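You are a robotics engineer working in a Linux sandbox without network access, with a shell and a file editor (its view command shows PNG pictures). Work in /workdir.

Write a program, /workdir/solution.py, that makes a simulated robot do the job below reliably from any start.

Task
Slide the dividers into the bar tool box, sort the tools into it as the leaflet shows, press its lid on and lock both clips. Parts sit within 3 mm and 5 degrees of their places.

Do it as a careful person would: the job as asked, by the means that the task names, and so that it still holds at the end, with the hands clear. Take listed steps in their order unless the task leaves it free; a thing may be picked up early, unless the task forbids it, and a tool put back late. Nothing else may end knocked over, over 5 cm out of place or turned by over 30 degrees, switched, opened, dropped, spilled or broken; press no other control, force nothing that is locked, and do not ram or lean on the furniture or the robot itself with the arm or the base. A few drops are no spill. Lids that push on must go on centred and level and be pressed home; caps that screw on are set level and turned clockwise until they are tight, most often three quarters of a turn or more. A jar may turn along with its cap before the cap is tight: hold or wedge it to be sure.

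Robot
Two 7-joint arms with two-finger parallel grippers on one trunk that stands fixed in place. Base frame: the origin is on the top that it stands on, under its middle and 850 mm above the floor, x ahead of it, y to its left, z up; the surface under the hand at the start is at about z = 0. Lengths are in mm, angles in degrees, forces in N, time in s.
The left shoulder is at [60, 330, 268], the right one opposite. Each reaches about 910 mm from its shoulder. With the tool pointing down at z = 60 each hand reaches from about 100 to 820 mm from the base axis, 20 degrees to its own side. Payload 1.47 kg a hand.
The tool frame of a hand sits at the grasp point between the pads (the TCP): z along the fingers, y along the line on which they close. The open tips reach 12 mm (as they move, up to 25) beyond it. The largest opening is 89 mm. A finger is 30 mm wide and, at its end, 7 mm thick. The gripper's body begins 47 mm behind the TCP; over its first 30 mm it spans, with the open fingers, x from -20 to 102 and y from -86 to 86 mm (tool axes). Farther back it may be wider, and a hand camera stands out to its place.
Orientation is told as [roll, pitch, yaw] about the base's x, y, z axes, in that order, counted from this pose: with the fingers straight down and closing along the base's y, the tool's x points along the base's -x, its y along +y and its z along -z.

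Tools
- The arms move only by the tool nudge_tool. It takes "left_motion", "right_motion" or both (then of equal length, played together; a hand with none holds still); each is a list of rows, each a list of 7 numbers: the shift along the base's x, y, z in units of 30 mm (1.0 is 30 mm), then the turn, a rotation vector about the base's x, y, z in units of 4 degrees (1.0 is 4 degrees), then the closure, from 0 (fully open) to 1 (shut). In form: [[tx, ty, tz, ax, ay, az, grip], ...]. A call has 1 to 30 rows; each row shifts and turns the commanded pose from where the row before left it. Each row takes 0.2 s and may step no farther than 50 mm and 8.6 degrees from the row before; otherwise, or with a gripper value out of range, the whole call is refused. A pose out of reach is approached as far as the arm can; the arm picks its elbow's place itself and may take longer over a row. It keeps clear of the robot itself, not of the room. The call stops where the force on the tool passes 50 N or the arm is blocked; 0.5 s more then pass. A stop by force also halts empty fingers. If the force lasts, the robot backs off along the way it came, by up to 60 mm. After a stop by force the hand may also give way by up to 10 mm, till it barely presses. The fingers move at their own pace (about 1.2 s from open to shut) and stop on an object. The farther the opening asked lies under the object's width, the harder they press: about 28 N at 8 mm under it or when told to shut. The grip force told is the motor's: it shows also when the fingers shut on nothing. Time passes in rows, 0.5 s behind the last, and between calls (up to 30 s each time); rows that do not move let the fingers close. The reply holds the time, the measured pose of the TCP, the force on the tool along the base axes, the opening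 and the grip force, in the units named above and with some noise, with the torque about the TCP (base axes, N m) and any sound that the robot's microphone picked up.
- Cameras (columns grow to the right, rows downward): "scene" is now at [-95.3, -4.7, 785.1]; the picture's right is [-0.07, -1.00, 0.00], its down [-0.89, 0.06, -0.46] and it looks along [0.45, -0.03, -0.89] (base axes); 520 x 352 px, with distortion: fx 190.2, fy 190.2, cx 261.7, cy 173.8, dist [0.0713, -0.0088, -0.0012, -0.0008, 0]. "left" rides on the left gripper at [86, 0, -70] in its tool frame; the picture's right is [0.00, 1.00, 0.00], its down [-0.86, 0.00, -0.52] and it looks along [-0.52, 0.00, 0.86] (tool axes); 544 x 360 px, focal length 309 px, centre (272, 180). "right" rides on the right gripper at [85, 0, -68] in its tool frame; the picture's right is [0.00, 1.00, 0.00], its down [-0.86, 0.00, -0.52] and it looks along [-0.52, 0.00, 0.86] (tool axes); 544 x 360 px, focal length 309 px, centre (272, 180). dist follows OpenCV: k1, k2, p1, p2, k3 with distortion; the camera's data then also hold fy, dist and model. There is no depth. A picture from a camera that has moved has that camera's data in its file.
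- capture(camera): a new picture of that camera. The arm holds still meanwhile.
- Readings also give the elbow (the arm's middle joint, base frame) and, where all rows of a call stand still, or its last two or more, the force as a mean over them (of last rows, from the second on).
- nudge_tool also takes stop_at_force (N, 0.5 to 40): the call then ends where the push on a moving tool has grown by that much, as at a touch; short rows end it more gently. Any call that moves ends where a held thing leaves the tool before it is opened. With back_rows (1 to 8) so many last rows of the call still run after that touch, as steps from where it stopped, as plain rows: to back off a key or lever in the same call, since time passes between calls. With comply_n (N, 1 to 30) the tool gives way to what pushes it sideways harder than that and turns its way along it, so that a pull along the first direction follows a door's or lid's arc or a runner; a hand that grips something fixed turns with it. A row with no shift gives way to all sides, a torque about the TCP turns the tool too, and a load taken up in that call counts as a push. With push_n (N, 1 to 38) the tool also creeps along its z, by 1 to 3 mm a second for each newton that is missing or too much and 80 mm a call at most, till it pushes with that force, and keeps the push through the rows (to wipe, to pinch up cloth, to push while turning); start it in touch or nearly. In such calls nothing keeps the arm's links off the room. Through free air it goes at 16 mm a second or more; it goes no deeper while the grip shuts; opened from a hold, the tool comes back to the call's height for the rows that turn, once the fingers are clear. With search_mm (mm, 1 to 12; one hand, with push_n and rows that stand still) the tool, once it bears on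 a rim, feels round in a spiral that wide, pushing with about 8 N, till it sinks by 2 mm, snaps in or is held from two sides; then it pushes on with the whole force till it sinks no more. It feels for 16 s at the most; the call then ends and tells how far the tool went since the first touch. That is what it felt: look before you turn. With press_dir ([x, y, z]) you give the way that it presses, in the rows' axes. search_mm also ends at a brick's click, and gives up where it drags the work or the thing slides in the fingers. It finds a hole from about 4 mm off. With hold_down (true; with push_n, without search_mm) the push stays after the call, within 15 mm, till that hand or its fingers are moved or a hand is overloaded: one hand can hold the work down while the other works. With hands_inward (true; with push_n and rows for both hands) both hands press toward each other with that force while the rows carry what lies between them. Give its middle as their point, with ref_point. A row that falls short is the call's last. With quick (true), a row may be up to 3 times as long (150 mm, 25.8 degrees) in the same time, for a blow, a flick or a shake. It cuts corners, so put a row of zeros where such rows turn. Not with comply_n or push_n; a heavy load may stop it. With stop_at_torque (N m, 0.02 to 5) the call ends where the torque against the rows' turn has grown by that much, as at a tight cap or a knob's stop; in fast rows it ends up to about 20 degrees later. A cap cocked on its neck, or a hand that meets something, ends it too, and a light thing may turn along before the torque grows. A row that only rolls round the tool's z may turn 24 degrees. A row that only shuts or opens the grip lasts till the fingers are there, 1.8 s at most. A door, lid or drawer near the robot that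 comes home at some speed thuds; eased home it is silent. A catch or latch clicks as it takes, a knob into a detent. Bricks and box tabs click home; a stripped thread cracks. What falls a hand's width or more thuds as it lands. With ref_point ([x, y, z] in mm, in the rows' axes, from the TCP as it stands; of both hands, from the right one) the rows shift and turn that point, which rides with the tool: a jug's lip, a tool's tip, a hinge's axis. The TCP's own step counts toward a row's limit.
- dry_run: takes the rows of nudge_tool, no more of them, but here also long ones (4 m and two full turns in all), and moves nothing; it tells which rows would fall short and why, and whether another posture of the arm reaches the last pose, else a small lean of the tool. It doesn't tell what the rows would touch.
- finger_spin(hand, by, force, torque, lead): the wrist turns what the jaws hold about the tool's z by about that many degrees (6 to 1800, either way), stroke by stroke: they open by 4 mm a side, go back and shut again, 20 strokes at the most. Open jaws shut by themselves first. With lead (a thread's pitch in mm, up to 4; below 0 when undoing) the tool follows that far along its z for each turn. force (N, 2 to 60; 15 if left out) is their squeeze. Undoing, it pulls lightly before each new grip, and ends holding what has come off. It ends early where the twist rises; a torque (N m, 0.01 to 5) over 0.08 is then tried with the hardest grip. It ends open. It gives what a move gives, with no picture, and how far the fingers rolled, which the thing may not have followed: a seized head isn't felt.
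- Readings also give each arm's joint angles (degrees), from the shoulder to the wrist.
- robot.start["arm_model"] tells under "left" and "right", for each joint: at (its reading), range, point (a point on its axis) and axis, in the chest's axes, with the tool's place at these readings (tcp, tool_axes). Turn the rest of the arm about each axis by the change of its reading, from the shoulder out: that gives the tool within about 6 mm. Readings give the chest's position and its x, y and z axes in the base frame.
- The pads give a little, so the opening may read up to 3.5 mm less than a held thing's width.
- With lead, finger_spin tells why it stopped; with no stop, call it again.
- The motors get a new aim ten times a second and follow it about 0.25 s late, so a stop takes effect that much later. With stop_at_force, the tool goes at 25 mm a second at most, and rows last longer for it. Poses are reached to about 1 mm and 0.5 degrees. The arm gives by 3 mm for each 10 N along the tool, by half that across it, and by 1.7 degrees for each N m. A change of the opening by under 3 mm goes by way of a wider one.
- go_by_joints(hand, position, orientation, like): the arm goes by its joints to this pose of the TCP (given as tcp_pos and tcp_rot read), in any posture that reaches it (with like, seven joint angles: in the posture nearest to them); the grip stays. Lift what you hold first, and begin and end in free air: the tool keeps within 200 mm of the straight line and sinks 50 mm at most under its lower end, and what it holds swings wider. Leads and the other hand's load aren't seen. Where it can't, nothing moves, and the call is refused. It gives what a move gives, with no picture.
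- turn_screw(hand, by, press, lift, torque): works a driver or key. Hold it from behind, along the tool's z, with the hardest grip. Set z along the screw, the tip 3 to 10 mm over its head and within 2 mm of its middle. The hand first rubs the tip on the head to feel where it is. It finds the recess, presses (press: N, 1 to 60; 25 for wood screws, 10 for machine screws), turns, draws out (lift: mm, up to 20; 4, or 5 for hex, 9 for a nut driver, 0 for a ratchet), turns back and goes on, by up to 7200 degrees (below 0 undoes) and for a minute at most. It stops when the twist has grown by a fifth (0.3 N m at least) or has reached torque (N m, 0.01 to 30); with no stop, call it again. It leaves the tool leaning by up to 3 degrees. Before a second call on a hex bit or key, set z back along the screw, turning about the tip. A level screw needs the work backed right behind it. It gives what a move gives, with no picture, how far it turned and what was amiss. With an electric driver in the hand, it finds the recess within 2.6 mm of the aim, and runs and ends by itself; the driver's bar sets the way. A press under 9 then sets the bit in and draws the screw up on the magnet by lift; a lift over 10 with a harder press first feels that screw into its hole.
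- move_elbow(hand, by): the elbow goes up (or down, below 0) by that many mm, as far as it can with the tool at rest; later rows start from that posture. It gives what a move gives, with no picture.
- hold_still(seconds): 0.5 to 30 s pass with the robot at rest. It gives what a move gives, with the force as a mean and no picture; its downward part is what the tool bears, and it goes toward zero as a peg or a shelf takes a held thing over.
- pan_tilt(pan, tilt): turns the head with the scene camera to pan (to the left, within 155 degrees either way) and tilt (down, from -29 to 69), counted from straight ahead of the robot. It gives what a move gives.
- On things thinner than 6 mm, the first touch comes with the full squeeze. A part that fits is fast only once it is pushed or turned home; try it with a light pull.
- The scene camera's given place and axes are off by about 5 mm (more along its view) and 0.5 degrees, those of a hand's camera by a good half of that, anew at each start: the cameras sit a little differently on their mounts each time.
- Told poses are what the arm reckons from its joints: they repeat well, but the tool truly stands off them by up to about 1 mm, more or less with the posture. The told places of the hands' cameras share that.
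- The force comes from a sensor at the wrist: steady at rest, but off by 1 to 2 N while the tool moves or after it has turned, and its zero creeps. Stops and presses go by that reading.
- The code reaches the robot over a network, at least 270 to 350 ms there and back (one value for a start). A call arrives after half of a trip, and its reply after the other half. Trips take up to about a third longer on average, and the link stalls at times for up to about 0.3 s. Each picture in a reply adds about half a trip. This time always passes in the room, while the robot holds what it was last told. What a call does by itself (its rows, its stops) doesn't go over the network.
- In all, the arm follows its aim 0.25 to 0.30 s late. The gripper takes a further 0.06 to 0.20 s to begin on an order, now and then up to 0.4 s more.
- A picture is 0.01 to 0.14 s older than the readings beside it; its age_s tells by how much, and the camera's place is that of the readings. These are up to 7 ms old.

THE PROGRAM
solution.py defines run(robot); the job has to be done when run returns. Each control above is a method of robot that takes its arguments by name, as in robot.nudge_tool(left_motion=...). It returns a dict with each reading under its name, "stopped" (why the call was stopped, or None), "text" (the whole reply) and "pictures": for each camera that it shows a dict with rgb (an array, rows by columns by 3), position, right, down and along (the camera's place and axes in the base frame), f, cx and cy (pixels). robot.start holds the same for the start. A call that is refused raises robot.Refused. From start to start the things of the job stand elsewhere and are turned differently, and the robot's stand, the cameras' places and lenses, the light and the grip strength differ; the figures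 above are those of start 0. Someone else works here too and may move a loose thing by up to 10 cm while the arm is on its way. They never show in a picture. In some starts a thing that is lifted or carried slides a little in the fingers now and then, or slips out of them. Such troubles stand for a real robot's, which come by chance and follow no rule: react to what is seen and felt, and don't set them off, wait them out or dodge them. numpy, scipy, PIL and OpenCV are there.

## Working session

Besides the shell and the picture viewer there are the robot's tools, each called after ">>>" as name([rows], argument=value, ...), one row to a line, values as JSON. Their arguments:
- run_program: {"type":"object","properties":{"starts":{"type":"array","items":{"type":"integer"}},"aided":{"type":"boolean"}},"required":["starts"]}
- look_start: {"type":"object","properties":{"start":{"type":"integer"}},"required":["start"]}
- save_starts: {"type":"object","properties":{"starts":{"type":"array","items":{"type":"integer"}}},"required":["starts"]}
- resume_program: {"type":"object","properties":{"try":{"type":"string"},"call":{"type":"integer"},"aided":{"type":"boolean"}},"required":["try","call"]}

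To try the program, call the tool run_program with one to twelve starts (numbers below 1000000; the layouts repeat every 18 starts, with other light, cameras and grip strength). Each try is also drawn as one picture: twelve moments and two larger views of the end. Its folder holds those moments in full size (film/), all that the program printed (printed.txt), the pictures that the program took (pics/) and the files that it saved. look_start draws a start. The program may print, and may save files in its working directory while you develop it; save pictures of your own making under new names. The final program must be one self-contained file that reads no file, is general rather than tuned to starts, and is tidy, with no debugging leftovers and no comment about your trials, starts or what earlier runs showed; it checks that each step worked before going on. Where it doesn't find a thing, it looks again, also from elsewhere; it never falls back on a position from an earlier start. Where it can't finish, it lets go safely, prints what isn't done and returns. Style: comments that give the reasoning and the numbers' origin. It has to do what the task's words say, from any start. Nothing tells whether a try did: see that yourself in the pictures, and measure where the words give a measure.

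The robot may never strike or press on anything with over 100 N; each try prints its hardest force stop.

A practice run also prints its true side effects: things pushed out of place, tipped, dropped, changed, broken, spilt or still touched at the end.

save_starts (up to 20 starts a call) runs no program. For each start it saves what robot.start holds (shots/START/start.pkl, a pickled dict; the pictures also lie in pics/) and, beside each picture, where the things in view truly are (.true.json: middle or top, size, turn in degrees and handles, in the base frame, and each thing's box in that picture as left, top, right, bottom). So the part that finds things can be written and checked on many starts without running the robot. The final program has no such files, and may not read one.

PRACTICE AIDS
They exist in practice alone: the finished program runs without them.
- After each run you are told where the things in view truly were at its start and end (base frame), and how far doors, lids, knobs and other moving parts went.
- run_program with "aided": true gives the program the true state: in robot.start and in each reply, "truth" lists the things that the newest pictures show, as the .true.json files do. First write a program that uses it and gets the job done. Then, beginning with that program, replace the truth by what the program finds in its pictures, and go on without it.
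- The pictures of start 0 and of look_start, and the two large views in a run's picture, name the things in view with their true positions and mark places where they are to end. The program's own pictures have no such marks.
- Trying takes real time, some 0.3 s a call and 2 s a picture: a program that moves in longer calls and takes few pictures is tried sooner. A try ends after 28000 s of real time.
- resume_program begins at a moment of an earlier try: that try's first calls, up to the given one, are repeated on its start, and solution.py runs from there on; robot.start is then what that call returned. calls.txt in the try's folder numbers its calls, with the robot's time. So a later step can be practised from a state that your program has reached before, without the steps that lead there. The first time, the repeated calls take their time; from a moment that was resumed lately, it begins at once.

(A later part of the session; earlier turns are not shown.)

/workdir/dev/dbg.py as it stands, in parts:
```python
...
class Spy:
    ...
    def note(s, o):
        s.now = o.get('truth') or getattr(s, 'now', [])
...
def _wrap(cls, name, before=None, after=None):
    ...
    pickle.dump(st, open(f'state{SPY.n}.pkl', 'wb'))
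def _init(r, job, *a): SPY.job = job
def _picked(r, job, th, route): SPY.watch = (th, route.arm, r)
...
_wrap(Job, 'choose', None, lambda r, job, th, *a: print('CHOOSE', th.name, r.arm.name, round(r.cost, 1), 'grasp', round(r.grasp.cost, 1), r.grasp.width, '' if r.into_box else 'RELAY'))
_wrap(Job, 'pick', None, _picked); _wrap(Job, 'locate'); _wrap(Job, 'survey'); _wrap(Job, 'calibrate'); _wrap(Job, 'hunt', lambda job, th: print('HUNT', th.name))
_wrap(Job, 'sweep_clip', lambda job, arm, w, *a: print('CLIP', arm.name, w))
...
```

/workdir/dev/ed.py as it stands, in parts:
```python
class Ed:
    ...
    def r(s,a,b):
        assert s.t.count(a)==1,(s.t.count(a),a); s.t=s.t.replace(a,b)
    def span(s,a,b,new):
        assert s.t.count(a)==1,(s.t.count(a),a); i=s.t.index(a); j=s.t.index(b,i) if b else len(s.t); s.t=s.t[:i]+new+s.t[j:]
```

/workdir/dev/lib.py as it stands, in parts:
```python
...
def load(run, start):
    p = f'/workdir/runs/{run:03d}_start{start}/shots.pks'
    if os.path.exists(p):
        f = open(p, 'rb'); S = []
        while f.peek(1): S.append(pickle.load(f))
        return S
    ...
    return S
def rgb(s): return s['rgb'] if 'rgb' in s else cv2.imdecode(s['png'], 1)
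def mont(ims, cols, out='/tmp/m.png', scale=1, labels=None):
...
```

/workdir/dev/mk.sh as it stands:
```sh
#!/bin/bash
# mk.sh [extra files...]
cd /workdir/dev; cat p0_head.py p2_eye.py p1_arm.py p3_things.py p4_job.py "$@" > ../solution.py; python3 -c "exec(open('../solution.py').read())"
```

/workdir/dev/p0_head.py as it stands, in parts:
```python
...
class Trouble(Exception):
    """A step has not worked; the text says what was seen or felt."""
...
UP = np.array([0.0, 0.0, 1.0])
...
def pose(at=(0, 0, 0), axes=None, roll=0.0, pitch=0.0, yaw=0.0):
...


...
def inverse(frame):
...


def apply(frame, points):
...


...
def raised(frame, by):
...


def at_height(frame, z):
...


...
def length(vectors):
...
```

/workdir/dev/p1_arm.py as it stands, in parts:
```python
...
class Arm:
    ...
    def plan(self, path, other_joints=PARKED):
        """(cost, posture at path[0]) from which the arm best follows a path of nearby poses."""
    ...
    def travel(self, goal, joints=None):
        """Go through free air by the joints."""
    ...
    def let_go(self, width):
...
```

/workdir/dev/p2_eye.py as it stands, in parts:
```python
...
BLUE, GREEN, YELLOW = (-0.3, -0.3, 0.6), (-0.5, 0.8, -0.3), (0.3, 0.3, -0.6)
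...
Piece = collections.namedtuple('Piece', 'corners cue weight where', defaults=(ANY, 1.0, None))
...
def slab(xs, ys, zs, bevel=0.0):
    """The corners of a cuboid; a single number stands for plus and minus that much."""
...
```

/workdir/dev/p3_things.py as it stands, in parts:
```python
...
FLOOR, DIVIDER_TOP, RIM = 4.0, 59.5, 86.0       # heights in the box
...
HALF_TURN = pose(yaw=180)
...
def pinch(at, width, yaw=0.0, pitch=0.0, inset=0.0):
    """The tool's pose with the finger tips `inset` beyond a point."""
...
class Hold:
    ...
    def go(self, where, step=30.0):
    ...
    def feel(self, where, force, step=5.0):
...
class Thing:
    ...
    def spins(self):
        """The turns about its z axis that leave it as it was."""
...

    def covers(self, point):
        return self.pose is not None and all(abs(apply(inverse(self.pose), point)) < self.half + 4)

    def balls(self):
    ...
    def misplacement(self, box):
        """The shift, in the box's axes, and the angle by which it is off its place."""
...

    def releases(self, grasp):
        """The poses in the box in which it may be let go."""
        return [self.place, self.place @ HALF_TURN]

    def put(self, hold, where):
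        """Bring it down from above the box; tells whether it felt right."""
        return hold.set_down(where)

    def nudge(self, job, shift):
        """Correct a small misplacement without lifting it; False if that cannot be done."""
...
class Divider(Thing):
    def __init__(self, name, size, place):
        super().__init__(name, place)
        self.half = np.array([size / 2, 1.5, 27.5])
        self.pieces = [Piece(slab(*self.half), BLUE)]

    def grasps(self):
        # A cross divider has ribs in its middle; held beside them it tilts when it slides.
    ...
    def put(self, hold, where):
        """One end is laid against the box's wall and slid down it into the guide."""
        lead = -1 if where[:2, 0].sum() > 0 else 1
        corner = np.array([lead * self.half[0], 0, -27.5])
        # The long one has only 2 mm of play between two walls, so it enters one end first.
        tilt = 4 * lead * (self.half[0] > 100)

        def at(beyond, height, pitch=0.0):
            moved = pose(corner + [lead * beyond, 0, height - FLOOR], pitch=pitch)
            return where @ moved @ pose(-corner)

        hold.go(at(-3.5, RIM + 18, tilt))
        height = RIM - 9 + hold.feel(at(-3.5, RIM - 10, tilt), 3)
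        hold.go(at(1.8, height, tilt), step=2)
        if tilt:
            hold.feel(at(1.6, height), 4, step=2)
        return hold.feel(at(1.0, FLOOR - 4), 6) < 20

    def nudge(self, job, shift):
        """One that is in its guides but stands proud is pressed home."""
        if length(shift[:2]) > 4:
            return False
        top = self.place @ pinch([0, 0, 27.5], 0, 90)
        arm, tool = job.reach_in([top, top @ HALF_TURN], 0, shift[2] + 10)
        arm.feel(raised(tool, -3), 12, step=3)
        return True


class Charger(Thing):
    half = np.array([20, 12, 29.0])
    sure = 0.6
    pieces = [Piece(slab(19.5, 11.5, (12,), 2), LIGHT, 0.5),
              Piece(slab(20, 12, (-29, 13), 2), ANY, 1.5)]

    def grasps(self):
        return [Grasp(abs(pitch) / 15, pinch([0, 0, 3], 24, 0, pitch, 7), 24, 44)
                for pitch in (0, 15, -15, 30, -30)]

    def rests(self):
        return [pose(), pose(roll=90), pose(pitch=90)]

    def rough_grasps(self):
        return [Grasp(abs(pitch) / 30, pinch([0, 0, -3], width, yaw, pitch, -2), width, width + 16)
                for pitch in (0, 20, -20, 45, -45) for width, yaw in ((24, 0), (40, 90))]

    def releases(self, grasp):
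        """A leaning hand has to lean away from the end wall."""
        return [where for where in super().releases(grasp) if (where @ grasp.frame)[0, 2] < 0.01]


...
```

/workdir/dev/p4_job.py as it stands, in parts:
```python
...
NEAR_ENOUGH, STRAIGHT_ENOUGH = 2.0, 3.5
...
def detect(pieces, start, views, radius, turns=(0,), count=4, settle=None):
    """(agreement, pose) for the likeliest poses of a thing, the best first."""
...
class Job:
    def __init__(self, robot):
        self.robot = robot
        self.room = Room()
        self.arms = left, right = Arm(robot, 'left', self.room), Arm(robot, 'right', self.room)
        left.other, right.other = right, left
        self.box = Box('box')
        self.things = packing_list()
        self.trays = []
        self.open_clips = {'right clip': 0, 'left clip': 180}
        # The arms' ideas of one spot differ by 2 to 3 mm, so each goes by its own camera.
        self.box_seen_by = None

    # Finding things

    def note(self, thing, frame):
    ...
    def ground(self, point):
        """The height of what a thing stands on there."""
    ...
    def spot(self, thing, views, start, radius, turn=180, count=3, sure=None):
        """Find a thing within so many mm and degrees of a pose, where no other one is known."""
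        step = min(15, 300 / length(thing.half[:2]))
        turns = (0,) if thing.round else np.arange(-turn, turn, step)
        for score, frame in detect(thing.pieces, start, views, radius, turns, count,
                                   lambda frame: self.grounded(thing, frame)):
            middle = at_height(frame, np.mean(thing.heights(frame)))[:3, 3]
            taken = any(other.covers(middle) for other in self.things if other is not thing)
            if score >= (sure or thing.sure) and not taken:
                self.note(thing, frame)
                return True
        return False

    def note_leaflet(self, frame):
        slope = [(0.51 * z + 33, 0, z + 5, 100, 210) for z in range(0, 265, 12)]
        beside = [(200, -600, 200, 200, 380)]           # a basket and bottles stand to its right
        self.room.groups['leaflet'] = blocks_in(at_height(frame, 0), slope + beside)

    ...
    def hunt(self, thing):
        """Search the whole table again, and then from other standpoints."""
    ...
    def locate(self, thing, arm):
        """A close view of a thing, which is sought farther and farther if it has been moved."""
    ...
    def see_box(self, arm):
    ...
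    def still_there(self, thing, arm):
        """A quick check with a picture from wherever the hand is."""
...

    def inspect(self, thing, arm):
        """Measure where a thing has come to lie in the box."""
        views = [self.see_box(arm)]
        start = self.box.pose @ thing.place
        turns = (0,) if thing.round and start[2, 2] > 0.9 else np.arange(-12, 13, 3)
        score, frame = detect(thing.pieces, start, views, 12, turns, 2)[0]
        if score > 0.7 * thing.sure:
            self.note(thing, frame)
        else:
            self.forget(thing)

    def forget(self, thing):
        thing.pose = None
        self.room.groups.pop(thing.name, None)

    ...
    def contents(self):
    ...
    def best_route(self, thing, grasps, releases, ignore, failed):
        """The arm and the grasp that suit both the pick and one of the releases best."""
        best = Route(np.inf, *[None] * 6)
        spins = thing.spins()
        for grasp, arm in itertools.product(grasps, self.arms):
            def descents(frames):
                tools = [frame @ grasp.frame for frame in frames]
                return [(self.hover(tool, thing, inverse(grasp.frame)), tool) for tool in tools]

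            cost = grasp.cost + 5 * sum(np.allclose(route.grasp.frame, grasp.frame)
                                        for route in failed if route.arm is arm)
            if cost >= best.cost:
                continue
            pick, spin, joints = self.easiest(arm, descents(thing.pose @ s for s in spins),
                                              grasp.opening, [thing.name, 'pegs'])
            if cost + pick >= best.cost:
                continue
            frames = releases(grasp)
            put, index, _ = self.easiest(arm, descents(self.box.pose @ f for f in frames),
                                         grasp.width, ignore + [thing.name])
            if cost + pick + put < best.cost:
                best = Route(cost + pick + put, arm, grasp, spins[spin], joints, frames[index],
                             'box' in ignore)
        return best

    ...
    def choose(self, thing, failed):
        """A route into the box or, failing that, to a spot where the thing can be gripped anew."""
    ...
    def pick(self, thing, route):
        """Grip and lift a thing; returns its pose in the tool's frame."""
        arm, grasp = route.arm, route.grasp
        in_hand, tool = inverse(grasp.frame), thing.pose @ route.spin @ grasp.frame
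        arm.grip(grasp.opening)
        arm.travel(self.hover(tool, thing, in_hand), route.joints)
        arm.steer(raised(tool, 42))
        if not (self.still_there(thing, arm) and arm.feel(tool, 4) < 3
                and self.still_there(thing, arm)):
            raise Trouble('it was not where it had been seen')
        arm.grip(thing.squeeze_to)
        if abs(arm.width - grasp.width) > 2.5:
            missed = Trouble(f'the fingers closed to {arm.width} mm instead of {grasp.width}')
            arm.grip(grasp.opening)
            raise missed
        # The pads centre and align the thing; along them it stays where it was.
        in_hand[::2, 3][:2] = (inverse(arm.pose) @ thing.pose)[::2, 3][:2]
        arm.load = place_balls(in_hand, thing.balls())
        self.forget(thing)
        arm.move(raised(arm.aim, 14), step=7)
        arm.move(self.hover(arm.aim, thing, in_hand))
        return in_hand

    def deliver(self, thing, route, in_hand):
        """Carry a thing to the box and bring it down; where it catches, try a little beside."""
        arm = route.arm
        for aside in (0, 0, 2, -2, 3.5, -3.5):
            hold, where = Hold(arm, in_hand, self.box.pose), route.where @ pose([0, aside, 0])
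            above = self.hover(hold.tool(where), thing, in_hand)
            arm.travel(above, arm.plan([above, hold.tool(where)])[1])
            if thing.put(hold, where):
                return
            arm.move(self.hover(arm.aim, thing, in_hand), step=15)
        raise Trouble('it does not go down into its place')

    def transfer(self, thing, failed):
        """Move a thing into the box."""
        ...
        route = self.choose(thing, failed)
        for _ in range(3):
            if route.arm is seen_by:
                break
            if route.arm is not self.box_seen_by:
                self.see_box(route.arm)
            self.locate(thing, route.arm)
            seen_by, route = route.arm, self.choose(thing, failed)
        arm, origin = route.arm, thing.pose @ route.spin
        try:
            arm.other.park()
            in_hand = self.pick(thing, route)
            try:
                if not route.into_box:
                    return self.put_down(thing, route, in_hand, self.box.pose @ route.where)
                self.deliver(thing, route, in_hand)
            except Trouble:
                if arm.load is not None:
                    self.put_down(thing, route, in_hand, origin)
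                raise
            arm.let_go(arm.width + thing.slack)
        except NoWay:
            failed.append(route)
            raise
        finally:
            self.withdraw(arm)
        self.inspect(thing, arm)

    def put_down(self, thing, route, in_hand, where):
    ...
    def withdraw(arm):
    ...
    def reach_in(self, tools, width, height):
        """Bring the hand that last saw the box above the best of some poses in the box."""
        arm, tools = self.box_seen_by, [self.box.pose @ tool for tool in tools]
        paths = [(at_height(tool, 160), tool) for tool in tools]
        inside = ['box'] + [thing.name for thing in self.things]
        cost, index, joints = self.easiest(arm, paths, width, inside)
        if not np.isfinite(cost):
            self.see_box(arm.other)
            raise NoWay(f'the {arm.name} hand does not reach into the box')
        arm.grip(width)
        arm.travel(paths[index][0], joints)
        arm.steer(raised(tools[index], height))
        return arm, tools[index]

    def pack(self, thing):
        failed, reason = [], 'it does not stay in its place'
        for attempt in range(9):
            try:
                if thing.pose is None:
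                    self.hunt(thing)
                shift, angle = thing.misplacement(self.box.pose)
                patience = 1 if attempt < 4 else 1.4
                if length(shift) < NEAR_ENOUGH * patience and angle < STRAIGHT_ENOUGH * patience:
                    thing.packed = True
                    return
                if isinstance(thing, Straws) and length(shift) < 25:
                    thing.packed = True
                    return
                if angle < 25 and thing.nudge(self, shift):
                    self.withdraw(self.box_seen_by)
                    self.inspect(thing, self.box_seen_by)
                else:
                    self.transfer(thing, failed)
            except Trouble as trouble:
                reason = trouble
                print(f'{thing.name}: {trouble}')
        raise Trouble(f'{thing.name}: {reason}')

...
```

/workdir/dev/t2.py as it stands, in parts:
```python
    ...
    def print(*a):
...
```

```bash
cd /workdir; grep -E '^STEP|^INSPECT|^RAISE|^HUNT|^CLIP|^VERDICT|^   left|^real' runs/023_start9/log.txt | cut -c1-120 | tail -22; grep -B6 -A3 'RAISE Lost' runs/023_start9/log.txt | cut -c1-220 | head -40
cd dev; python3 - <<E
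from vlib import *
ims=[];L=[]
for st in (7,10,9):
    S=[s for s in load(23,st) if s['tag']=='locate box']
    for s in [S[2],S[len(S)//2],S[-1]]:
        ims.append(rgb(s)); L.append(f"{st} {s['call']}")
mont(ims,3,labels=L)
E
```

```text
   left 3.9
INSPECT long divider 0.88 [-5.3  0.2 -0. ] 0.2 true ([1, 0, 0], 0, 0)
   left 4.0
INSPECT long divider 0.87 [-5.3  0.1 -0. ] 0.1 true ([1, 0, 0], 0, 0)
   left 3.9
INSPECT long divider 0.87 0.79 [-5.4  0.4 -0. ] 0.3 true ([1, 0, 0], 0, 0)
RAISE Lost it slipped out of the right hand
HUNT long divider
   left 3.9
INSPECT long divider 0.85 0.80 [-5.6  0.4 -0. ] 0.0 true ([1, 0, 0], 0, 0)
   left 6.2
INSPECT long divider 0.86 0.74 [-5.5  0.  -0. ] 0.2 true ([0, 1, 0], 0, 0)
   left 5.2
   left 39.3
RAISE Lost it slipped out of the right hand
HUNT long divider
   left 72.2
   left 8.3
INSPECT long divider 0.19 0.18 LOST true ([-1, -51, -20], 90, -25)
RAISE Trouble long divider: it slipped out of the right hand
VERDICT {'long divider': ([-1, -51, -20], 90, -25), 'left cross divider': ([-15, 53, -12], 90, 42), 'right cross divider
real 738 cpu 20
   #151 nudge r {'stop_at_force': 4} d=[0.4,-0.6,-41.4] t=276.5 [357.7,-21.7,64.5] [0.1,0.0,-162.2] F[0.2,0.0,0.0] T[0.0,0.02,0.0] w=16.5/0.0
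   #152 captu r {'camera': 'right'}
STILL long divider True 0.67
   #153 nudge r  d=[0.0,0.0,0.0] t=278.7 [357.8,-21.7,64.8] [0.0,0.0,-161.9] F[0.0,-0.1,-0.1] T[0.01,-0.02,0.02] w=2.7/25.0
   #154 nudge r  d=[0.0,0.0,14.0] t=280.1 [357.3,-22.3,78.8] [0.0,0.0,-162.0] F[0.0,0.1,-0.4] T[-0.01,-0.01,-0.01] w=2.7/25.2 INHAND[2,-1,0] tilt 0/0
   #155 nudge r  d=[0.0,0.0,102.4] t=281.8 [357.2,-22.3,181.3] [0.0,0.1,-162.0] F[0.2,0.1,-0.1] T[-0.02,0.03,0.0] w=0.0/23.2 INHAND[2,0,116] tilt 0/0
RAISE Lost it slipped out of the right hand
long divider: it slipped out of the right hand
HUNT long divider
   #156 nudge r  d=[0.0,0.0,0.0] t=284.0 [357.7,-22.3,181.1] [0.0,0.0,-162.0] F[0.1,0.0,-0.1] T[0.0,0.01,-0.01] w=88.3/0.0
--
   #241 nudge r {'stop_at_force': 4} d=[1.4,-0.2,-5.2] t=420.1 [352.9,-21.5,141.9] [0.0,0.9,-162.5] F[-0.1,0.0,-0.1] T[0.01,-0.03,0.01] w=2.7/25.2 INHAND[8,0,0] tilt 2/1 stopped in row 2 (right hand): FORCE
   left 5.2
   #242 nudge r {'stop_at_force': 6} d=[2.4,-0.2,-81.9] t=423.3 [354.5,-21.3,99.6] [-0.4,0.4,-162.4] F[-0.7,0.2,0.9] T[0.04,-0.13,0.05] w=2.7/25.2 INHAND[10,0,-5] tilt 21/1 stopped in row 12 (right hand): FORCE
   #243 nudge r {'stop_at_force': 6} d=[0.8,-0.4,-39.6] t=424.6 [353.5,-21.7,99.3] [-0.2,0.0,-162.6] F[0.0,-0.3,0.9] T[0.05,-0.14,-0.02] w=2.7/24.9 INHAND[11,-1,-4] tilt 21/0 stopped in row 3 (right hand): FORCE
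   left 39.3
   #244 nudge r  d=[0.0,0.0,80.7] t=426.9 [353.7,-21.8,176.5] [-0.3,-0.1,-162.5] F[0.1,0.1,-0.1] T[-0.01,0.0,0.0] w=0.0/22.8 INHAND[11,0,73] tilt 21/0 stopped in row 6 (right hand): the held thing left the tool
RAISE Lost it slipped out of the right hand
long divider: it slipped out of the right hand
HUNT long divider
   #245 nudge r  d=[0.0,0.0,0.0] t=429.3 [353.7,-22.1,176.2] [-0.3,-0.1,-162.5] F[0.0,0.0,0.0] T[0.0,0.0,0.0] w=88.8/0.0
```

View /tmp/m.png

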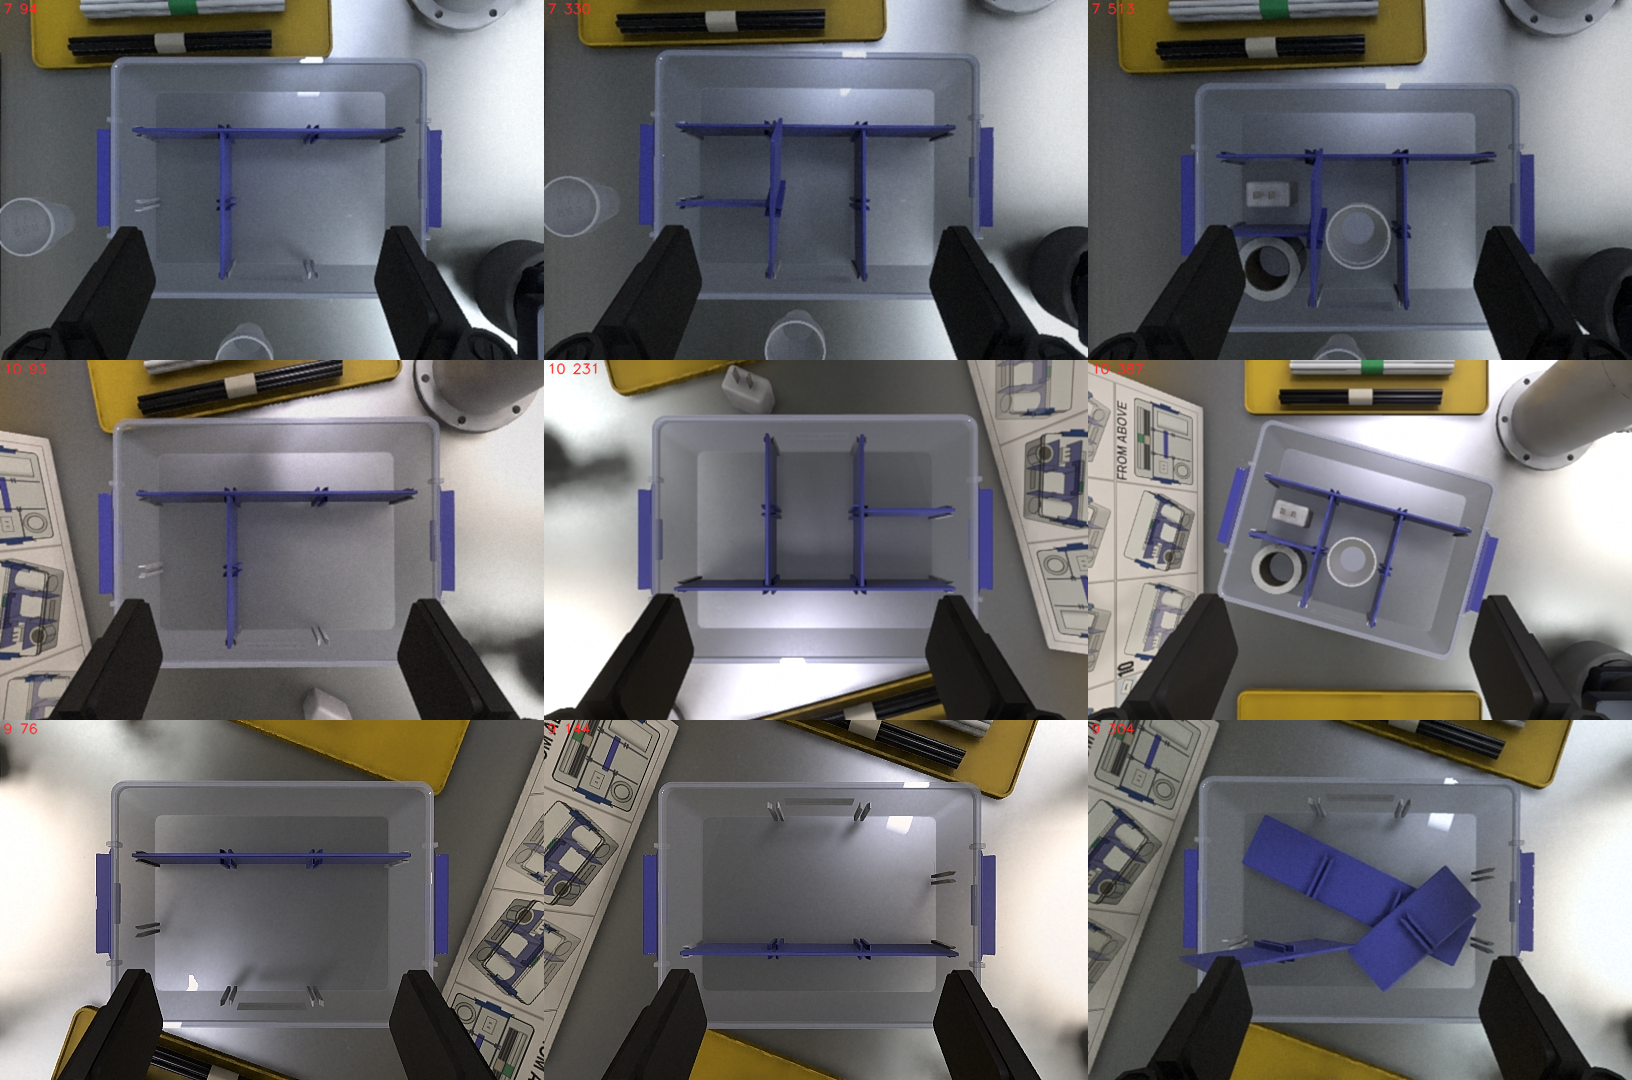

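```bash
cd /workdir; awk '/^STEP right cross/{f=1} f' runs/023_start7/log.txt | cut -c1-200 | head -32; awk '/^STEP left cross/{f=1} f' runs/023_start7/log.txt | grep -E '^SPOT box' | head -5;  awk '/^STEP short/{f=1} f' runs/023_start7/log.txt | grep -E '^STILL|^SPOT sh' | head -8
```

```text
STEP right cross divider call 174 cpu 15
CHOOSE right cross divider left 4.5 grasp 1.3 13 
   #175 nudge l  d=[0.0,0.0,0.0] t=309.1 [305.7,-95.1,174.9] [0.0,0.0,88.7] F[0.2,0.1,0.3] T[-0.02,0.03,0.0] w=88.8/0.2
   #176 go_by l  t=312.5 [288.4,363.2,165.8] [0.2,30.9,60.4] F[0.0,0.1,0.1] T[0.0,0.0,-0.02] w=88.8/0.0 q[-15,-22,-10,150,14,78,-149]
   #177 captu l {'camera': 'left'}
SPOT right cross divider True 0.92 0.73 [271. 330.  34.] err [ 1.  -1.3 -0.5] 0.0
CHOOSE right cross divider left 4.6 grasp 1.3 13 
   #178 nudge l  d=[0.0,0.0,0.0] t=315.1 [288.4,363.2,165.7] [0.3,30.9,60.1] F[-0.1,0.2,0.3] T[-0.01,-0.02,0.01] w=27.4/0.0
   #179 go_by l  t=319.1 [279.4,329.7,168.5] [0.0,-19.9,179.8] F[-0.1,-0.1,0.4] T[0.02,-0.02,0.0] w=27.4/0.0 q[0,-29,0,152,0,77,0]
   #180 nudge l  d=[0.2,0.0,-71.7] t=320.5 [279.7,329.3,97.4] [0.0,-20.1,-179.7] F[0.0,0.0,0.4] T[0.0,0.0,0.01] w=27.4/0.1
   #181 captu l {'camera': 'left'}
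STILL right cross divider True 0.83
   #182 nudge l {'stop_at_force': 4} d=[-0.1,0.4,-42.6] t=323.7 [279.7,329.9,54.4] [0.0,-20.1,179.8] F[-0.1,0.1,0.5] T[-0.02,-0.03,0.0] w=27.4/0.1
   #183 captu l {'camera': 'left'}
STILL right cross divider True 0.64
   #184 nudge l  d=[0.0,0.0,0.0] t=326.0 [279.8,330.0,54.6] [0.0,-20.0,179.9] F[-0.1,0.5,0.3] T[0.05,-0.03,-0.01] w=13.3/28.1
   #185 nudge l  d=[0.0,0.0,14.0] t=327.4 [279.4,330.0,69.2] [0.0,-20.0,179.8] F[-0.1,0.1,0.0] T[0.0,-0.02,0.0] w=13.3/27.4 INHAND[-1,0,0] tilt 1/20
   #186 nudge l  d=[0.0,0.0,100.1] t=329.1 [278.9,329.6,168.6] [0.0,-20.0,179.8] F[0.1,0.1,-0.3] T[-0.01,0.01,0.0] w=13.3/27.9 INHAND[-2,0,0] tilt 1/20
   #187 go_by l  t=331.9 [224.4,-101.7,168.5] [-0.1,-19.9,89.2] F[-0.1,-0.2,-0.4] T[0.03,-0.02,-0.01] w=13.3/27.5 q[54,18,21,104,-12,79,-12] INHAND[-1,0,1] tilt 1/0
   #188 nudge l  d=[-1.6,-4.2,-15.9] t=333.8 [221.2,-106.0,153.1] [0.0,-20.1,88.5] F[0.1,-0.2,-0.3] T[0.04,0.01,-0.01] w=13.3/28.4 INHAND[0,-1,0] tilt 1/0
   #189 nudge l {'stop_at_force': 3} d=[1.6,0.1,-28.5] t=335.9 [223.3,-107.1,124.0] [0.0,-20.2,89.1] F[0.0,-0.1,0.0] T[-0.01,-0.01,0.01] w=13.3/28.3 INHAND[-1,-1,0] tilt 1/0
   #190 nudge l  d=[-0.4,6.5,1.6] t=337.8 [223.1,-101.0,125.6] [0.0,-20.0,88.6] F[-0.2,-1.4,0.0] T[0.03,-0.06,-0.02] w=13.3/27.9 INHAND[-1,0,0] tilt 1/0
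   #191 nudge l {'stop_at_force': 6} d=[-0.2,-0.4,-77.0] t=342.2 [222.7,-101.1,52.7] [-0.2,-19.7,89.0] F[0.1,0.0,0.6] T[-0.04,0.01,-0.08] w=12.9/27.7 INHAND[-1,0,0] tilt 1/0 stopped in row 16 (left ha
   left 4.1
   #192 nudge l  d=[0.0,0.0,0.0] t=343.7 [222.2,-100.3,52.8] [-0.2,-19.7,89.0] F[-0.1,-0.7,0.1] T[-0.03,0.0,0.01] w=19.2/0.0
   #193 nudge l  d=[0.0,0.0,122.3] t=345.6 [222.3,-99.8,174.8] [-0.2,-19.7,89.0] F[-0.2,0.9,0.2] T[-0.12,-0.04,-0.01] w=19.2/0.0
   #194 nudge l  d=[0.0,0.0,0.0] t=347.7 [222.4,-100.3,175.6] [-0.2,-19.7,89.0] F[0.1,0.4,0.0] T[-0.06,0.02,0.0] w=88.8/0.0
   #195 go_by l  t=349.9 [263.3,-82.0,216.5] [0.0,30.9,88.9] F[-0.1,0.3,0.1] T[-0.04,-0.01,-0.02] w=88.8/0.0 q[56,-15,5,144,36,28,-60]
   #196 captu l {'camera': 'left'}
SPOT box True 0.87 0.24 [ 268. -116.    0.] err [  0.7  -0.6 -43. ] 0.1
INSPECT right cross divider 0.43 [ 3.1 -0.3 -0. ] 2.6 true ([3, 0, 0], 0, -2)
   #197 nudge l  d=[0.0,0.0,0.0] t=352.8 [263.1,-82.2,216.3] [0.0,30.9,88.9] F[0.0,0.1,0.1] T[0.0,0.0,-0.02] w=0.0/17.6
SPOT box True 0.88 0.24 [ 263. -119.    0.] err [  1.   -0.4 -43. ] -0.1
SPOT box True 0.87 0.24 [ 268. -116.    0.] err [  0.7  -0.6 -43. ] 0.1
SPOT box True 0.87 0.25 [ 267. -115.    0.] err [  0.4  -0.5 -43. ] 0.1
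SPOT box True 0.87 0.24 [ 267. -110.    0.] err [  0.9  -0.7 -43. ] 0.1
SPOT box True 0.84 [ 265. -108.    0.] err [ -1.2   0.7 -43. ] -0.1
SPOT short divider True 0.96 0.69 [249. 292.  34.] err [-1.5  1.  -0.5] -0.1
STILL short divider True 0.83
STILL short divider True 0.86
SPOT short divider True 0.80 0.64 [349. -81.  31.] err [ 0.1 -0.7 -0.5] -0.1
SPOT short divider True 0.62 0.50 [352. -78.  31.] err [ 2.6  1.7 -0.5] -0.2
STILL short divider True 0.46
STILL short divider False 0.13
SPOT short divider True 0.72 0.71 [339. -80.  31.] err [-10.4   0.2  -0.5] 0.2
```

```bash
cd /workdir/dev; cat ed.py; python3 - <<'E'
from ed import Ed
with Ed('p3_things.py') as e:
    e.r('''    def releases(self, grasp):
        """The poses in the box in which it may be let go."""''','''    def confined(self, frame):
        """A pose in the box as it was seen, corrected for what is known by other means."""
        return frame

    def releases(self, grasp):
        """The poses in the box in which it may be let go."""''')
    e.r('''        self.pieces = [Piece(slab(*self.half), BLUE)]
''','''        self.pieces = [Piece(slab(*self.half), BLUE)]
        self.proud = np.inf     # how far it stands above its seat, at the most, as last felt
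''')
    e.r('''    def put(self, hold, where):
        """One end is laid''','''    def confined(self, frame):
        """Its ends are hidden in the guides, but the walls leave it no room to shift that way."""
        across = self.place[:3, 1] * (inverse(self.place) @ frame)[1, 3]
        return pose(self.place[:3, 3] + across + UP * min(self.proud, 45), frame[:3, :3])

    def put(self, hold, where):
        """One end is laid''')
    e.r('''        return hold.feel(at(1.0, FLOOR - 4), 6) < 20
''','''        self.proud = hold.feel(at(1.0, FLOOR - 4), 6) - 4
        return self.proud < 16
''')
    e.span('''        if length(shift[:2]) > 4:''','''class Charger''','''        if length(shift[:2]) > 2.2 or shift[2] < 1:
            return False
        top = self.place @ pinch([0, 0, 27.5], 0, 90)
        arm, tool = job.reach_in([top, top @ HALF_TURN], 0, shift[2] + 10)
        before, self.proud = self.proud, arm.feel(raised(tool, -4), 12, step=3) - 4
        return self.proud < before - 1


''')
    e.r('''    def covers(self, point):
        return self.pose is not None and all(abs(apply(inverse(self.pose), point)) < self.half + 4)
''','''    def covers(self, points):
        return (abs(apply(inverse(self.pose), points)) < self.half + 4).all(-1).any()
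''')
with Ed('p4_job.py') as e:
    e.span('''            middle = at_height(frame, np.mean(thing''','''    def note_leaflet''','''            if score >= (sure or thing.sure) and not self.taken(thing, frame):
                self.note(thing, frame)
                return True
        return False

    def taken(self, thing, frame):
        """Whether a thing in this pose would run through another one."""
        if thing is self.box:
            lid = self.things[-1]
            return lid.pose is not None and lid.covers(apply(frame, UP * 20))
        spine = apply(frame, np.outer(np.linspace(-0.7, 0.7, 21), [thing.half[0], 0, 0]))
        return any(other.covers(spine) for other in self.things
                   if other is not thing and other.pose is not None)

''')
    e.span('''    def inspect(self''','''    def forget''','''    def near_place(self, thing):
        shift, angle = thing.misplacement(self.box.pose)
        return length(shift[:2]) < 25 and angle < 25

    def inspect(self, thing, arm):
        """Measure where a thing has come to lie in the box."""
        self.forget(thing)
        views = [self.see_box(arm)]
        start = self.box.pose @ thing.place
        turns = (0,) if thing.round and start[2, 2] > 0.9 else np.arange(-12, 13, 3)
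        score, frame = detect(thing.pieces, start, views, 12, turns, 2)[0]
        if score < 0.6 * thing.sure:
            raise Trouble('it is not to be seen near its place')
        self.note(thing, self.box.pose @ thing.confined(inverse(self.box.pose) @ frame))

''')
    e.r('''        spins = thing.spins()
        for grasp, arm''','''        spins = thing.spins()
        around = self.contents() if self.ground(thing.pose[:3, 3]) == FLOOR else ['pegs']
        for grasp, arm''')
    e.r('''grasp.opening, [thing.name, 'pegs'])''','''grasp.opening, around + [thing.name])''')
    e.span('''        if not (self.still_there(thing, arm) and''','''            raise Trouble('it was not where''','''        loose = not self.near_place(thing)
        if (loose and not self.still_there(thing, arm) or arm.feel(tool, 4) > 3
                or loose and not self.still_there(thing, arm)):
''')
    e.r('''            arm.travel(above, arm.plan([above, hold.tool(where)])[1])
            if thing.put(hold, where):''','''            arm.travel(above, arm.plan([above, hold.tool(where)])[1])
            self.still_there(self.box, arm)
            self.box_seen_by = None
            if thing.put(hold, where):''')
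    e.span('''        seen_by = None
        route = self.choose''','''        arm, origin = route.arm''','''        seen_by = self.box_seen_by if self.near_place(thing) else None
        route = self.choose(thing, failed)
        for _ in range(3):
            if route.arm is seen_by:
                break
            if self.near_place(thing):
                self.inspect(thing, route.arm)
            else:
                if route.arm is not self.box_seen_by:
                    self.see_box(route.arm)
                self.locate(thing, route.arm)
            seen_by, route = route.arm, self.choose(thing, failed)
''')
    e.r('''        arm, origin = route.arm, thing.pose @ route.spin
''','''        self.working = arm = route.arm
        origin = thing.pose @ route.spin
''')
    e.r('''            arm.let_go(arm.width + thing.slack)
''','''            arm.let_go(arm.width + thing.slack)
            self.note(thing, self.box.pose @ thing.place)
''')
    e.r('''            self.withdraw(arm)
        self.inspect(thing, arm)
''','''            self.withdraw(arm)
''')
    e.r('''arm, tools = self.box_seen_by, [''','''arm, tools = self.working, [''')
    e.r('''            self.see_box(arm.other)
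''','''            self.working = arm.other
''')
    e.r('''        self.box_seen_by = None

    # Finding''','''        self.box_seen_by = None
        self.working = left

    # Finding''')
    e.span('''    def pack(self''','''            except Trouble as trouble:
                reason''','''    def pack(self, thing):
        failed, reason = [], 'it does not stay in its place'
        for attempt in range(12):
            try:
                if thing.pose is None:
                    self.hunt(thing)
                if self.near_place(thing):
                    self.inspect(thing, self.working)
                    shift, angle = thing.misplacement(self.box.pose)
                    off = max(length(shift) / NEAR_ENOUGH, angle / STRAIGHT_ENOUGH)
                    if off < (1 if attempt < 3 else 1.3) or isinstance(thing, Straws):
                        thing.packed = True
                        return
                    nudged = thing.nudge(self, shift)
                    self.withdraw(self.working)
                    if nudged:
                        continue
                self.transfer(thing, failed)
''')
with Ed('dbg.py') as e:
    e.r('''_wrap(Job, 'hunt', lambda job, th: print('HUNT', th.name))''','''_wrap(Job, 'hunt', _hunt)''')
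    e.r('''def _init(''','''def _hunt(job, th):
    print('HUNT', th.name); SPY.hunts = SPY.__dict__.get('hunts', 0) + 1
    if SPY.hunts > 4: raise RuntimeError('too many hunts')
def _init(''')
E
bash mk.sh dbg.py
```

```text
class Ed:
    def __init__(s,f): s.f=f; s.t=open(f).read()
    def __enter__(s): return s
    def __exit__(s,e,*a):
        if e is None: open(s.f,'w').write(s.t)
    def r(s,a,b):
        assert s.t.count(a)==1,(s.t.count(a),a); s.t=s.t.replace(a,b)
    def span(s,a,b,new):
        assert s.t.count(a)==1,(s.t.count(a),a); i=s.t.index(a); j=s.t.index(b,i) if b else len(s.t); s.t=s.t[:i]+new+s.t[j:]
```

>>> run_program(starts=[0,7,9,10], aided=true)

```text
start 0: the program ran to its end; ended at 1129 s after 589 calls; force stops 0; side effects: none; picture: runs/024_start0/film.png
truly, at the start (base frame, mm): bar tool box middle [333.0, -66.0, 43.0], turned -90.0 degrees; long divider middle [345.0, 371.0, 34.0], turned 0.0 degrees; cross divider middle [420.0, 331.0, 34.0], turned 0.0 degrees; cross divider middle [270.0, 331.0, 34.0], turned 0.0 degrees; short divider middle [250.0, 291.0, 34.0], turned 0.0 degrees; sticker roll middle [270.0, 237.0, 26.0], turned -90.0 degrees; spare charger middle [511.0, 55.0, 29.0], turned 47.0 degrees; cased whisk middle [564.0, 282.0, 53.0], turned -8.0 degrees; straw bundle middle [336.0, -253.0, 15.0], turned -5.0 degrees; straw bundle middle [319.0, -290.0, 15.0], turned -5.0 degrees; small measuring cup middle [87.0, 31.0, 24.0], turned -180.0 degrees; small measuring cup middle [301.0, 447.0, 24.0], turned 71.0 degrees; small measuring cup middle [461.0, 136.0, 30.0], turned -79.0 degrees; tool box lid middle [314.0, -410.0, 24.0], turned -5.0 degrees; right lid clip middle [333.0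, -204.0, 58.0], turned to 149.5 degrees (shut 0.0, open 150.0); tool box leaflet middle [666.0, -37.0, 133.0], turned -91.0 degrees
truly, at the end (base frame, mm): bar tool box middle [328.0, -53.0, 43.0], turned -92.0 degrees; long divider middle [370.0, -56.0, 32.0], turned -92.0 degrees; cross divider middle [305.0, -13.0, 32.0], turned -2.0 degrees; cross divider middle [302.0, -87.0, 32.0], turned 4.0 degrees; short divider middle [306.0, 29.0, 32.0], turned 88.0 degrees; sticker roll middle [271.0, 28.0, 24.0], turned -166.0 degrees; spare charger middle [337.0, 30.0, 33.0], turned 88.0 degrees; cased whisk middle [298.0, -132.0, 31.0], turned -92.0 degrees; straw bundle middle [389.0, -50.0, 13.0], turned 88.0 degrees; straw bundle middle [408.0, -55.0, 13.0], turned 88.0 degrees; small measuring cup middle [301.0, -48.0, 56.0], turned -56.0 degrees; small measuring cup middle [301.0, -47.0, 28.0], turned -52.0 degrees; small measuring cup middle [301.0, -48.0, 42.0], turned -38.0 degrees; tool box lid middle [314.0, -410.0, 24.0], turned -5.0 degrees; water pitcher lid middle [616.0, 488.0, 288.0], turned -111.0 degrees; right tool tray middle [317.0, -374.0, 5.0], turned -95.0 degrees
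truly, parts that move: right lid clip turns from 0 (shut) to 150 (open) degrees: 149.5 at the start, 149.5 to 150 on the way, 150 at the end; left lid clip turns from 0 (shut) to 150 (open) degrees: 149.5 at the start, 149.5 to 150 on the way, 150 at the end; middle bench drawer slides from 0 (shut) to 340 (open) mm: 0 at the start, 0 to 0 on the way, 0 at the end

start 7: the program ran to its end; ended at 517 s after 269 calls; force stops 0; side effects: none; picture: runs/024_start7/film.png
truly, at the start (base frame, mm): bar tool box middle [259.0, -118.0, 43.0], turned 179.0 degrees; long divider middle [345.0, 371.0, 34.0], turned 0.0 degrees; cross divider middle [420.0, 331.0, 34.0], turned 0.0 degrees; cross divider middle [270.0, 331.0, 34.0], turned 0.0 degrees; short divider middle [250.0, 291.0, 34.0], turned 0.0 degrees; sticker roll middle [352.0, 467.0, 20.0], turned -120.0 degrees; spare charger middle [541.0, 241.0, 29.0], turned 157.0 degrees; cased whisk middle [388.0, 184.0, 59.0], turned 93.0 degrees; straw bundle middle [358.0, -257.0, 15.0], turned 1.0 degrees; straw bundle middle [345.0, -295.0, 15.0], turned 1.0 degrees; small measuring cup middle [98.0, 150.0, 24.0], turned 124.0 degrees; small measuring cup middle [288.0, 50.0, 24.0], turned 112.0 degrees; small measuring cup middle [485.0, -78.0, 24.0], turned 94.0 degrees; tool box lid middle [353.0, -415.0, 24.0], turned 1.0 degrees; left lid clip middle [398.0, -120.0, 58.0], turned to 149.6 degrees (shut 0.0, open 150.0); left tool tray middle [345.0, 255.0, 10.0], turned -90.0 degrees
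truly, at the end (base frame, mm): bar tool box middle [270.0, -125.0, 43.0], turned 179.0 degrees; long divider middle [269.0, -166.0, 32.0], turned -1.0 degrees; cross divider middle [420.0, 331.0, 34.0], turned 0.0 degrees; cross divider middle [270.0, 331.0, 34.0], turned 0.0 degrees; short divider middle [250.0, 291.0, 34.0], turned 0.0 degrees; sticker roll middle [352.0, 467.0, 20.0], turned -120.0 degrees; spare charger middle [541.0, 241.0, 29.0], turned 157.0 degrees; cased whisk middle [388.0, 184.0, 59.0], turned 93.0 degrees; straw bundle middle [358.0, -257.0, 15.0], turned 1.0 degrees; straw bundle middle [345.0, -295.0, 15.0], turned 1.0 degrees; small measuring cup middle [98.0, 150.0, 24.0], turned 124.0 degrees; small measuring cup middle [288.0, 50.0, 24.0], turned 112.0 degrees; small measuring cup middle [485.0, -78.0, 24.0], turned 94.0 degrees; tool box lid middle [353.0, -415.0, 24.0], turned 1.0 degrees; water pitcher lid middle [616.0, 488.0, 288.0], turned -111.0 degrees
truly, parts that move: left lid clip turns from 0 (shut) to 150 (open) degrees: 149.6 at the start, 149.6 to 150 on the way, 150 at the end; right lid clip turns from 0 (shut) to 150 (open) degrees: 149.6 at the start, 149.6 to 150 on the way, 150 at the end

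start 9: the program ran to its end; ended at 619 s after 325 calls; force stops 0; side effects: none; picture: runs/024_start9/film.png
truly, at the start (base frame, mm): bar tool box middle [379.0, -60.0, 43.0], turned 18.0 degrees; long divider middle [364.0, 355.0, 34.0], turned -3.0 degrees; cross divider middle [437.0, 311.0, 34.0], turned -3.0 degrees; cross divider middle [287.0, 319.0, 34.0], turned -3.0 degrees; short divider middle [265.0, 280.0, 34.0], turned -3.0 degrees; sticker roll middle [22.0, 197.0, 20.0], turned -141.0 degrees; spare charger middle [353.0, 444.0, 29.0], turned 155.0 degrees; cased whisk middle [135.0, 104.0, 53.0], turned -67.0 degrees; straw bundle middle [385.0, -243.0, 15.0], turned -2.0 degrees; straw bundle middle [370.0, -280.0, 15.0], turned -2.0 degrees; small measuring cup middle [248.0, 147.0, 30.0], turned -113.0 degrees; small measuring cup middle [343.0, 142.0, 30.0], turned -88.0 degrees; small measuring cup middle [444.0, 224.0, 30.0], turned -150.0 degrees; tool box lid middle [372.0, -401.0, 24.0], turned -2.0 degrees; water pitcher lid middle [616.0, 488.0, 288.0], turned -111.0 degrees; right lid clip middle [511.0, -17.0, 58.0], turned to 149.6 degrees (shut 0.0, open 150.0)
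truly, at the end (base frame, mm): bar tool box middle [364.0, -64.0, 43.0], turned 15.0 degrees; long divider middle [355.0, -23.0, 32.0], turned 15.0 degrees; cross divider middle [333.0, -99.0, 32.0], turned -75.0 degrees; cross divider middle [410.0, -77.0, 32.0], turned 105.0 degrees; short divider middle [292.0, -109.0, 32.0], turned 15.0 degrees; sticker roll middle [22.0, 197.0, 20.0], turned -141.0 degrees; spare charger middle [353.0, 444.0, 29.0], turned 155.0 degrees; cased whisk middle [135.0, 104.0, 53.0], turned -67.0 degrees; straw bundle middle [385.0, -243.0, 15.0], turned -2.0 degrees; straw bundle middle [370.0, -280.0, 15.0], turned -2.0 degrees; small measuring cup middle [248.0, 146.0, 30.0], turned -113.0 degrees; small measuring cup middle [343.0, 141.0, 30.0], turned -88.0 degrees; small measuring cup middle [444.0, 223.0, 30.0], turned -150.0 degrees; tool box lid middle [372.0, -401.0, 24.0], turned -2.0 degrees; water pitcher lid middle [616.0, 488.0, 288.0], turned -111.0 degrees
truly, parts that move: right lid clip turns from 0 (shut) to 150 (open) degrees: 149.6 at the start, 149.6 to 150 on the way, 150 at the end; left lid clip turns from 0 (shut) to 150 (open) degrees: 149.6 at the start, 149.6 to 150 on the way, 150 at the end

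start 10: the program ran to its end; ended at 527 s after 273 calls; force stops 0; side effects: none; picture: runs/024_start10/film.png
truly, at the start (base frame, mm): bar tool box middle [289.0, -200.0, 43.0], turned 170.0 degrees; long divider middle [295.0, 271.0, 34.0], turned 0.0 degrees; cross divider middle [370.0, 231.0, 34.0], turned 0.0 degrees; cross divider middle [220.0, 231.0, 34.0], turned 0.0 degrees; short divider middle [200.0, 191.0, 34.0], turned 0.0 degrees; sticker roll middle [497.0, 170.0, 20.0], turned -169.0 degrees; spare charger middle [274.0, -26.0, 29.0], turned 142.0 degrees; cased whisk middle [400.0, 145.0, 59.0], turned -90.0 degrees; straw bundle middle [296.0, -356.0, 15.0], turned 0.0 degrees; straw bundle middle [283.0, -394.0, 15.0], turned 0.0 degrees; small measuring cup middle [191.0, 90.0, 30.0], turned -159.0 degrees; small measuring cup middle [6.0, 149.0, 24.0], turned 7.0 degrees; small measuring cup middle [324.0, 353.0, 24.0], turned -84.0 degrees; tool box lid middle [289.0, -514.0, 24.0], turned 0.0 degrees; left lid clip middle [425.0, -225.0, 58.0], turned to 149.6 degrees (shut 0.0, open 150.0); water pitcher lid middle [566.0, 388.0, 288.0], turned -111.0 degrees
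truly, at the end (base frame, mm): bar tool box middle [294.0, -194.0, 43.0], turned 169.0 degrees; long divider middle [284.0, -235.0, 32.0], turned -11.0 degrees; cross divider middle [338.0, -177.0, 32.0], turned -102.0 degrees; cross divider middle [259.0, -161.0, 32.0], turned -102.0 degrees; short divider middle [377.0, -185.0, 32.0], turned -11.0 degrees; sticker roll middle [384.0, -153.0, 24.0], turned 106.0 degrees; spare charger middle [372.0, -218.0, 33.0], turned 168.0 degrees; cased whisk middle [400.0, 146.0, 59.0], turned -90.0 degrees; straw bundle middle [296.0, -356.0, 15.0], turned 0.0 degrees; straw bundle middle [283.0, -394.0, 15.0], turned 0.0 degrees; small measuring cup middle [299.0, -170.0, 28.0], turned -115.0 degrees; small measuring cup middle [6.0, 149.0, 24.0], turned 7.0 degrees; small measuring cup middle [299.0, -170.0, 42.0], turned -24.0 degrees; tool box lid middle [289.0, -514.0, 24.0], turned 0.0 degrees; left tool tray middle [295.0, 156.0, 10.0], turned -90.0 degrees; right lid clip middle [158.0, -166.0, 58.0], turned to 149.8 degrees (shut 0.0, open 150.0)
truly, parts that move: left lid clip turns from 0 (shut) to 150 (open) degrees: 149.6 at the start, 149.6 to 149.8 on the way, 149.8 at the end; right lid clip turns from 0 (shut) to 150 (open) degrees: 149.6 at the start, 149.6 to 149.8 on the way, 149.8 at the end
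CRASH , in park
    self.travel(self.links(PARKED)[1], PARKED)
    ~~~~~~~~~~~^^^^^^^^^^^^^^^^^^^^^^^^^^^^^^^
  File "solution.py", line 634, in travel
    raise NoWay(f'the {self.name} arm finds no clear way to {goal[:3, 3].round()}')
<run_path>.NoWay: the left arm finds no clear way to [230. 533. 409.]
```

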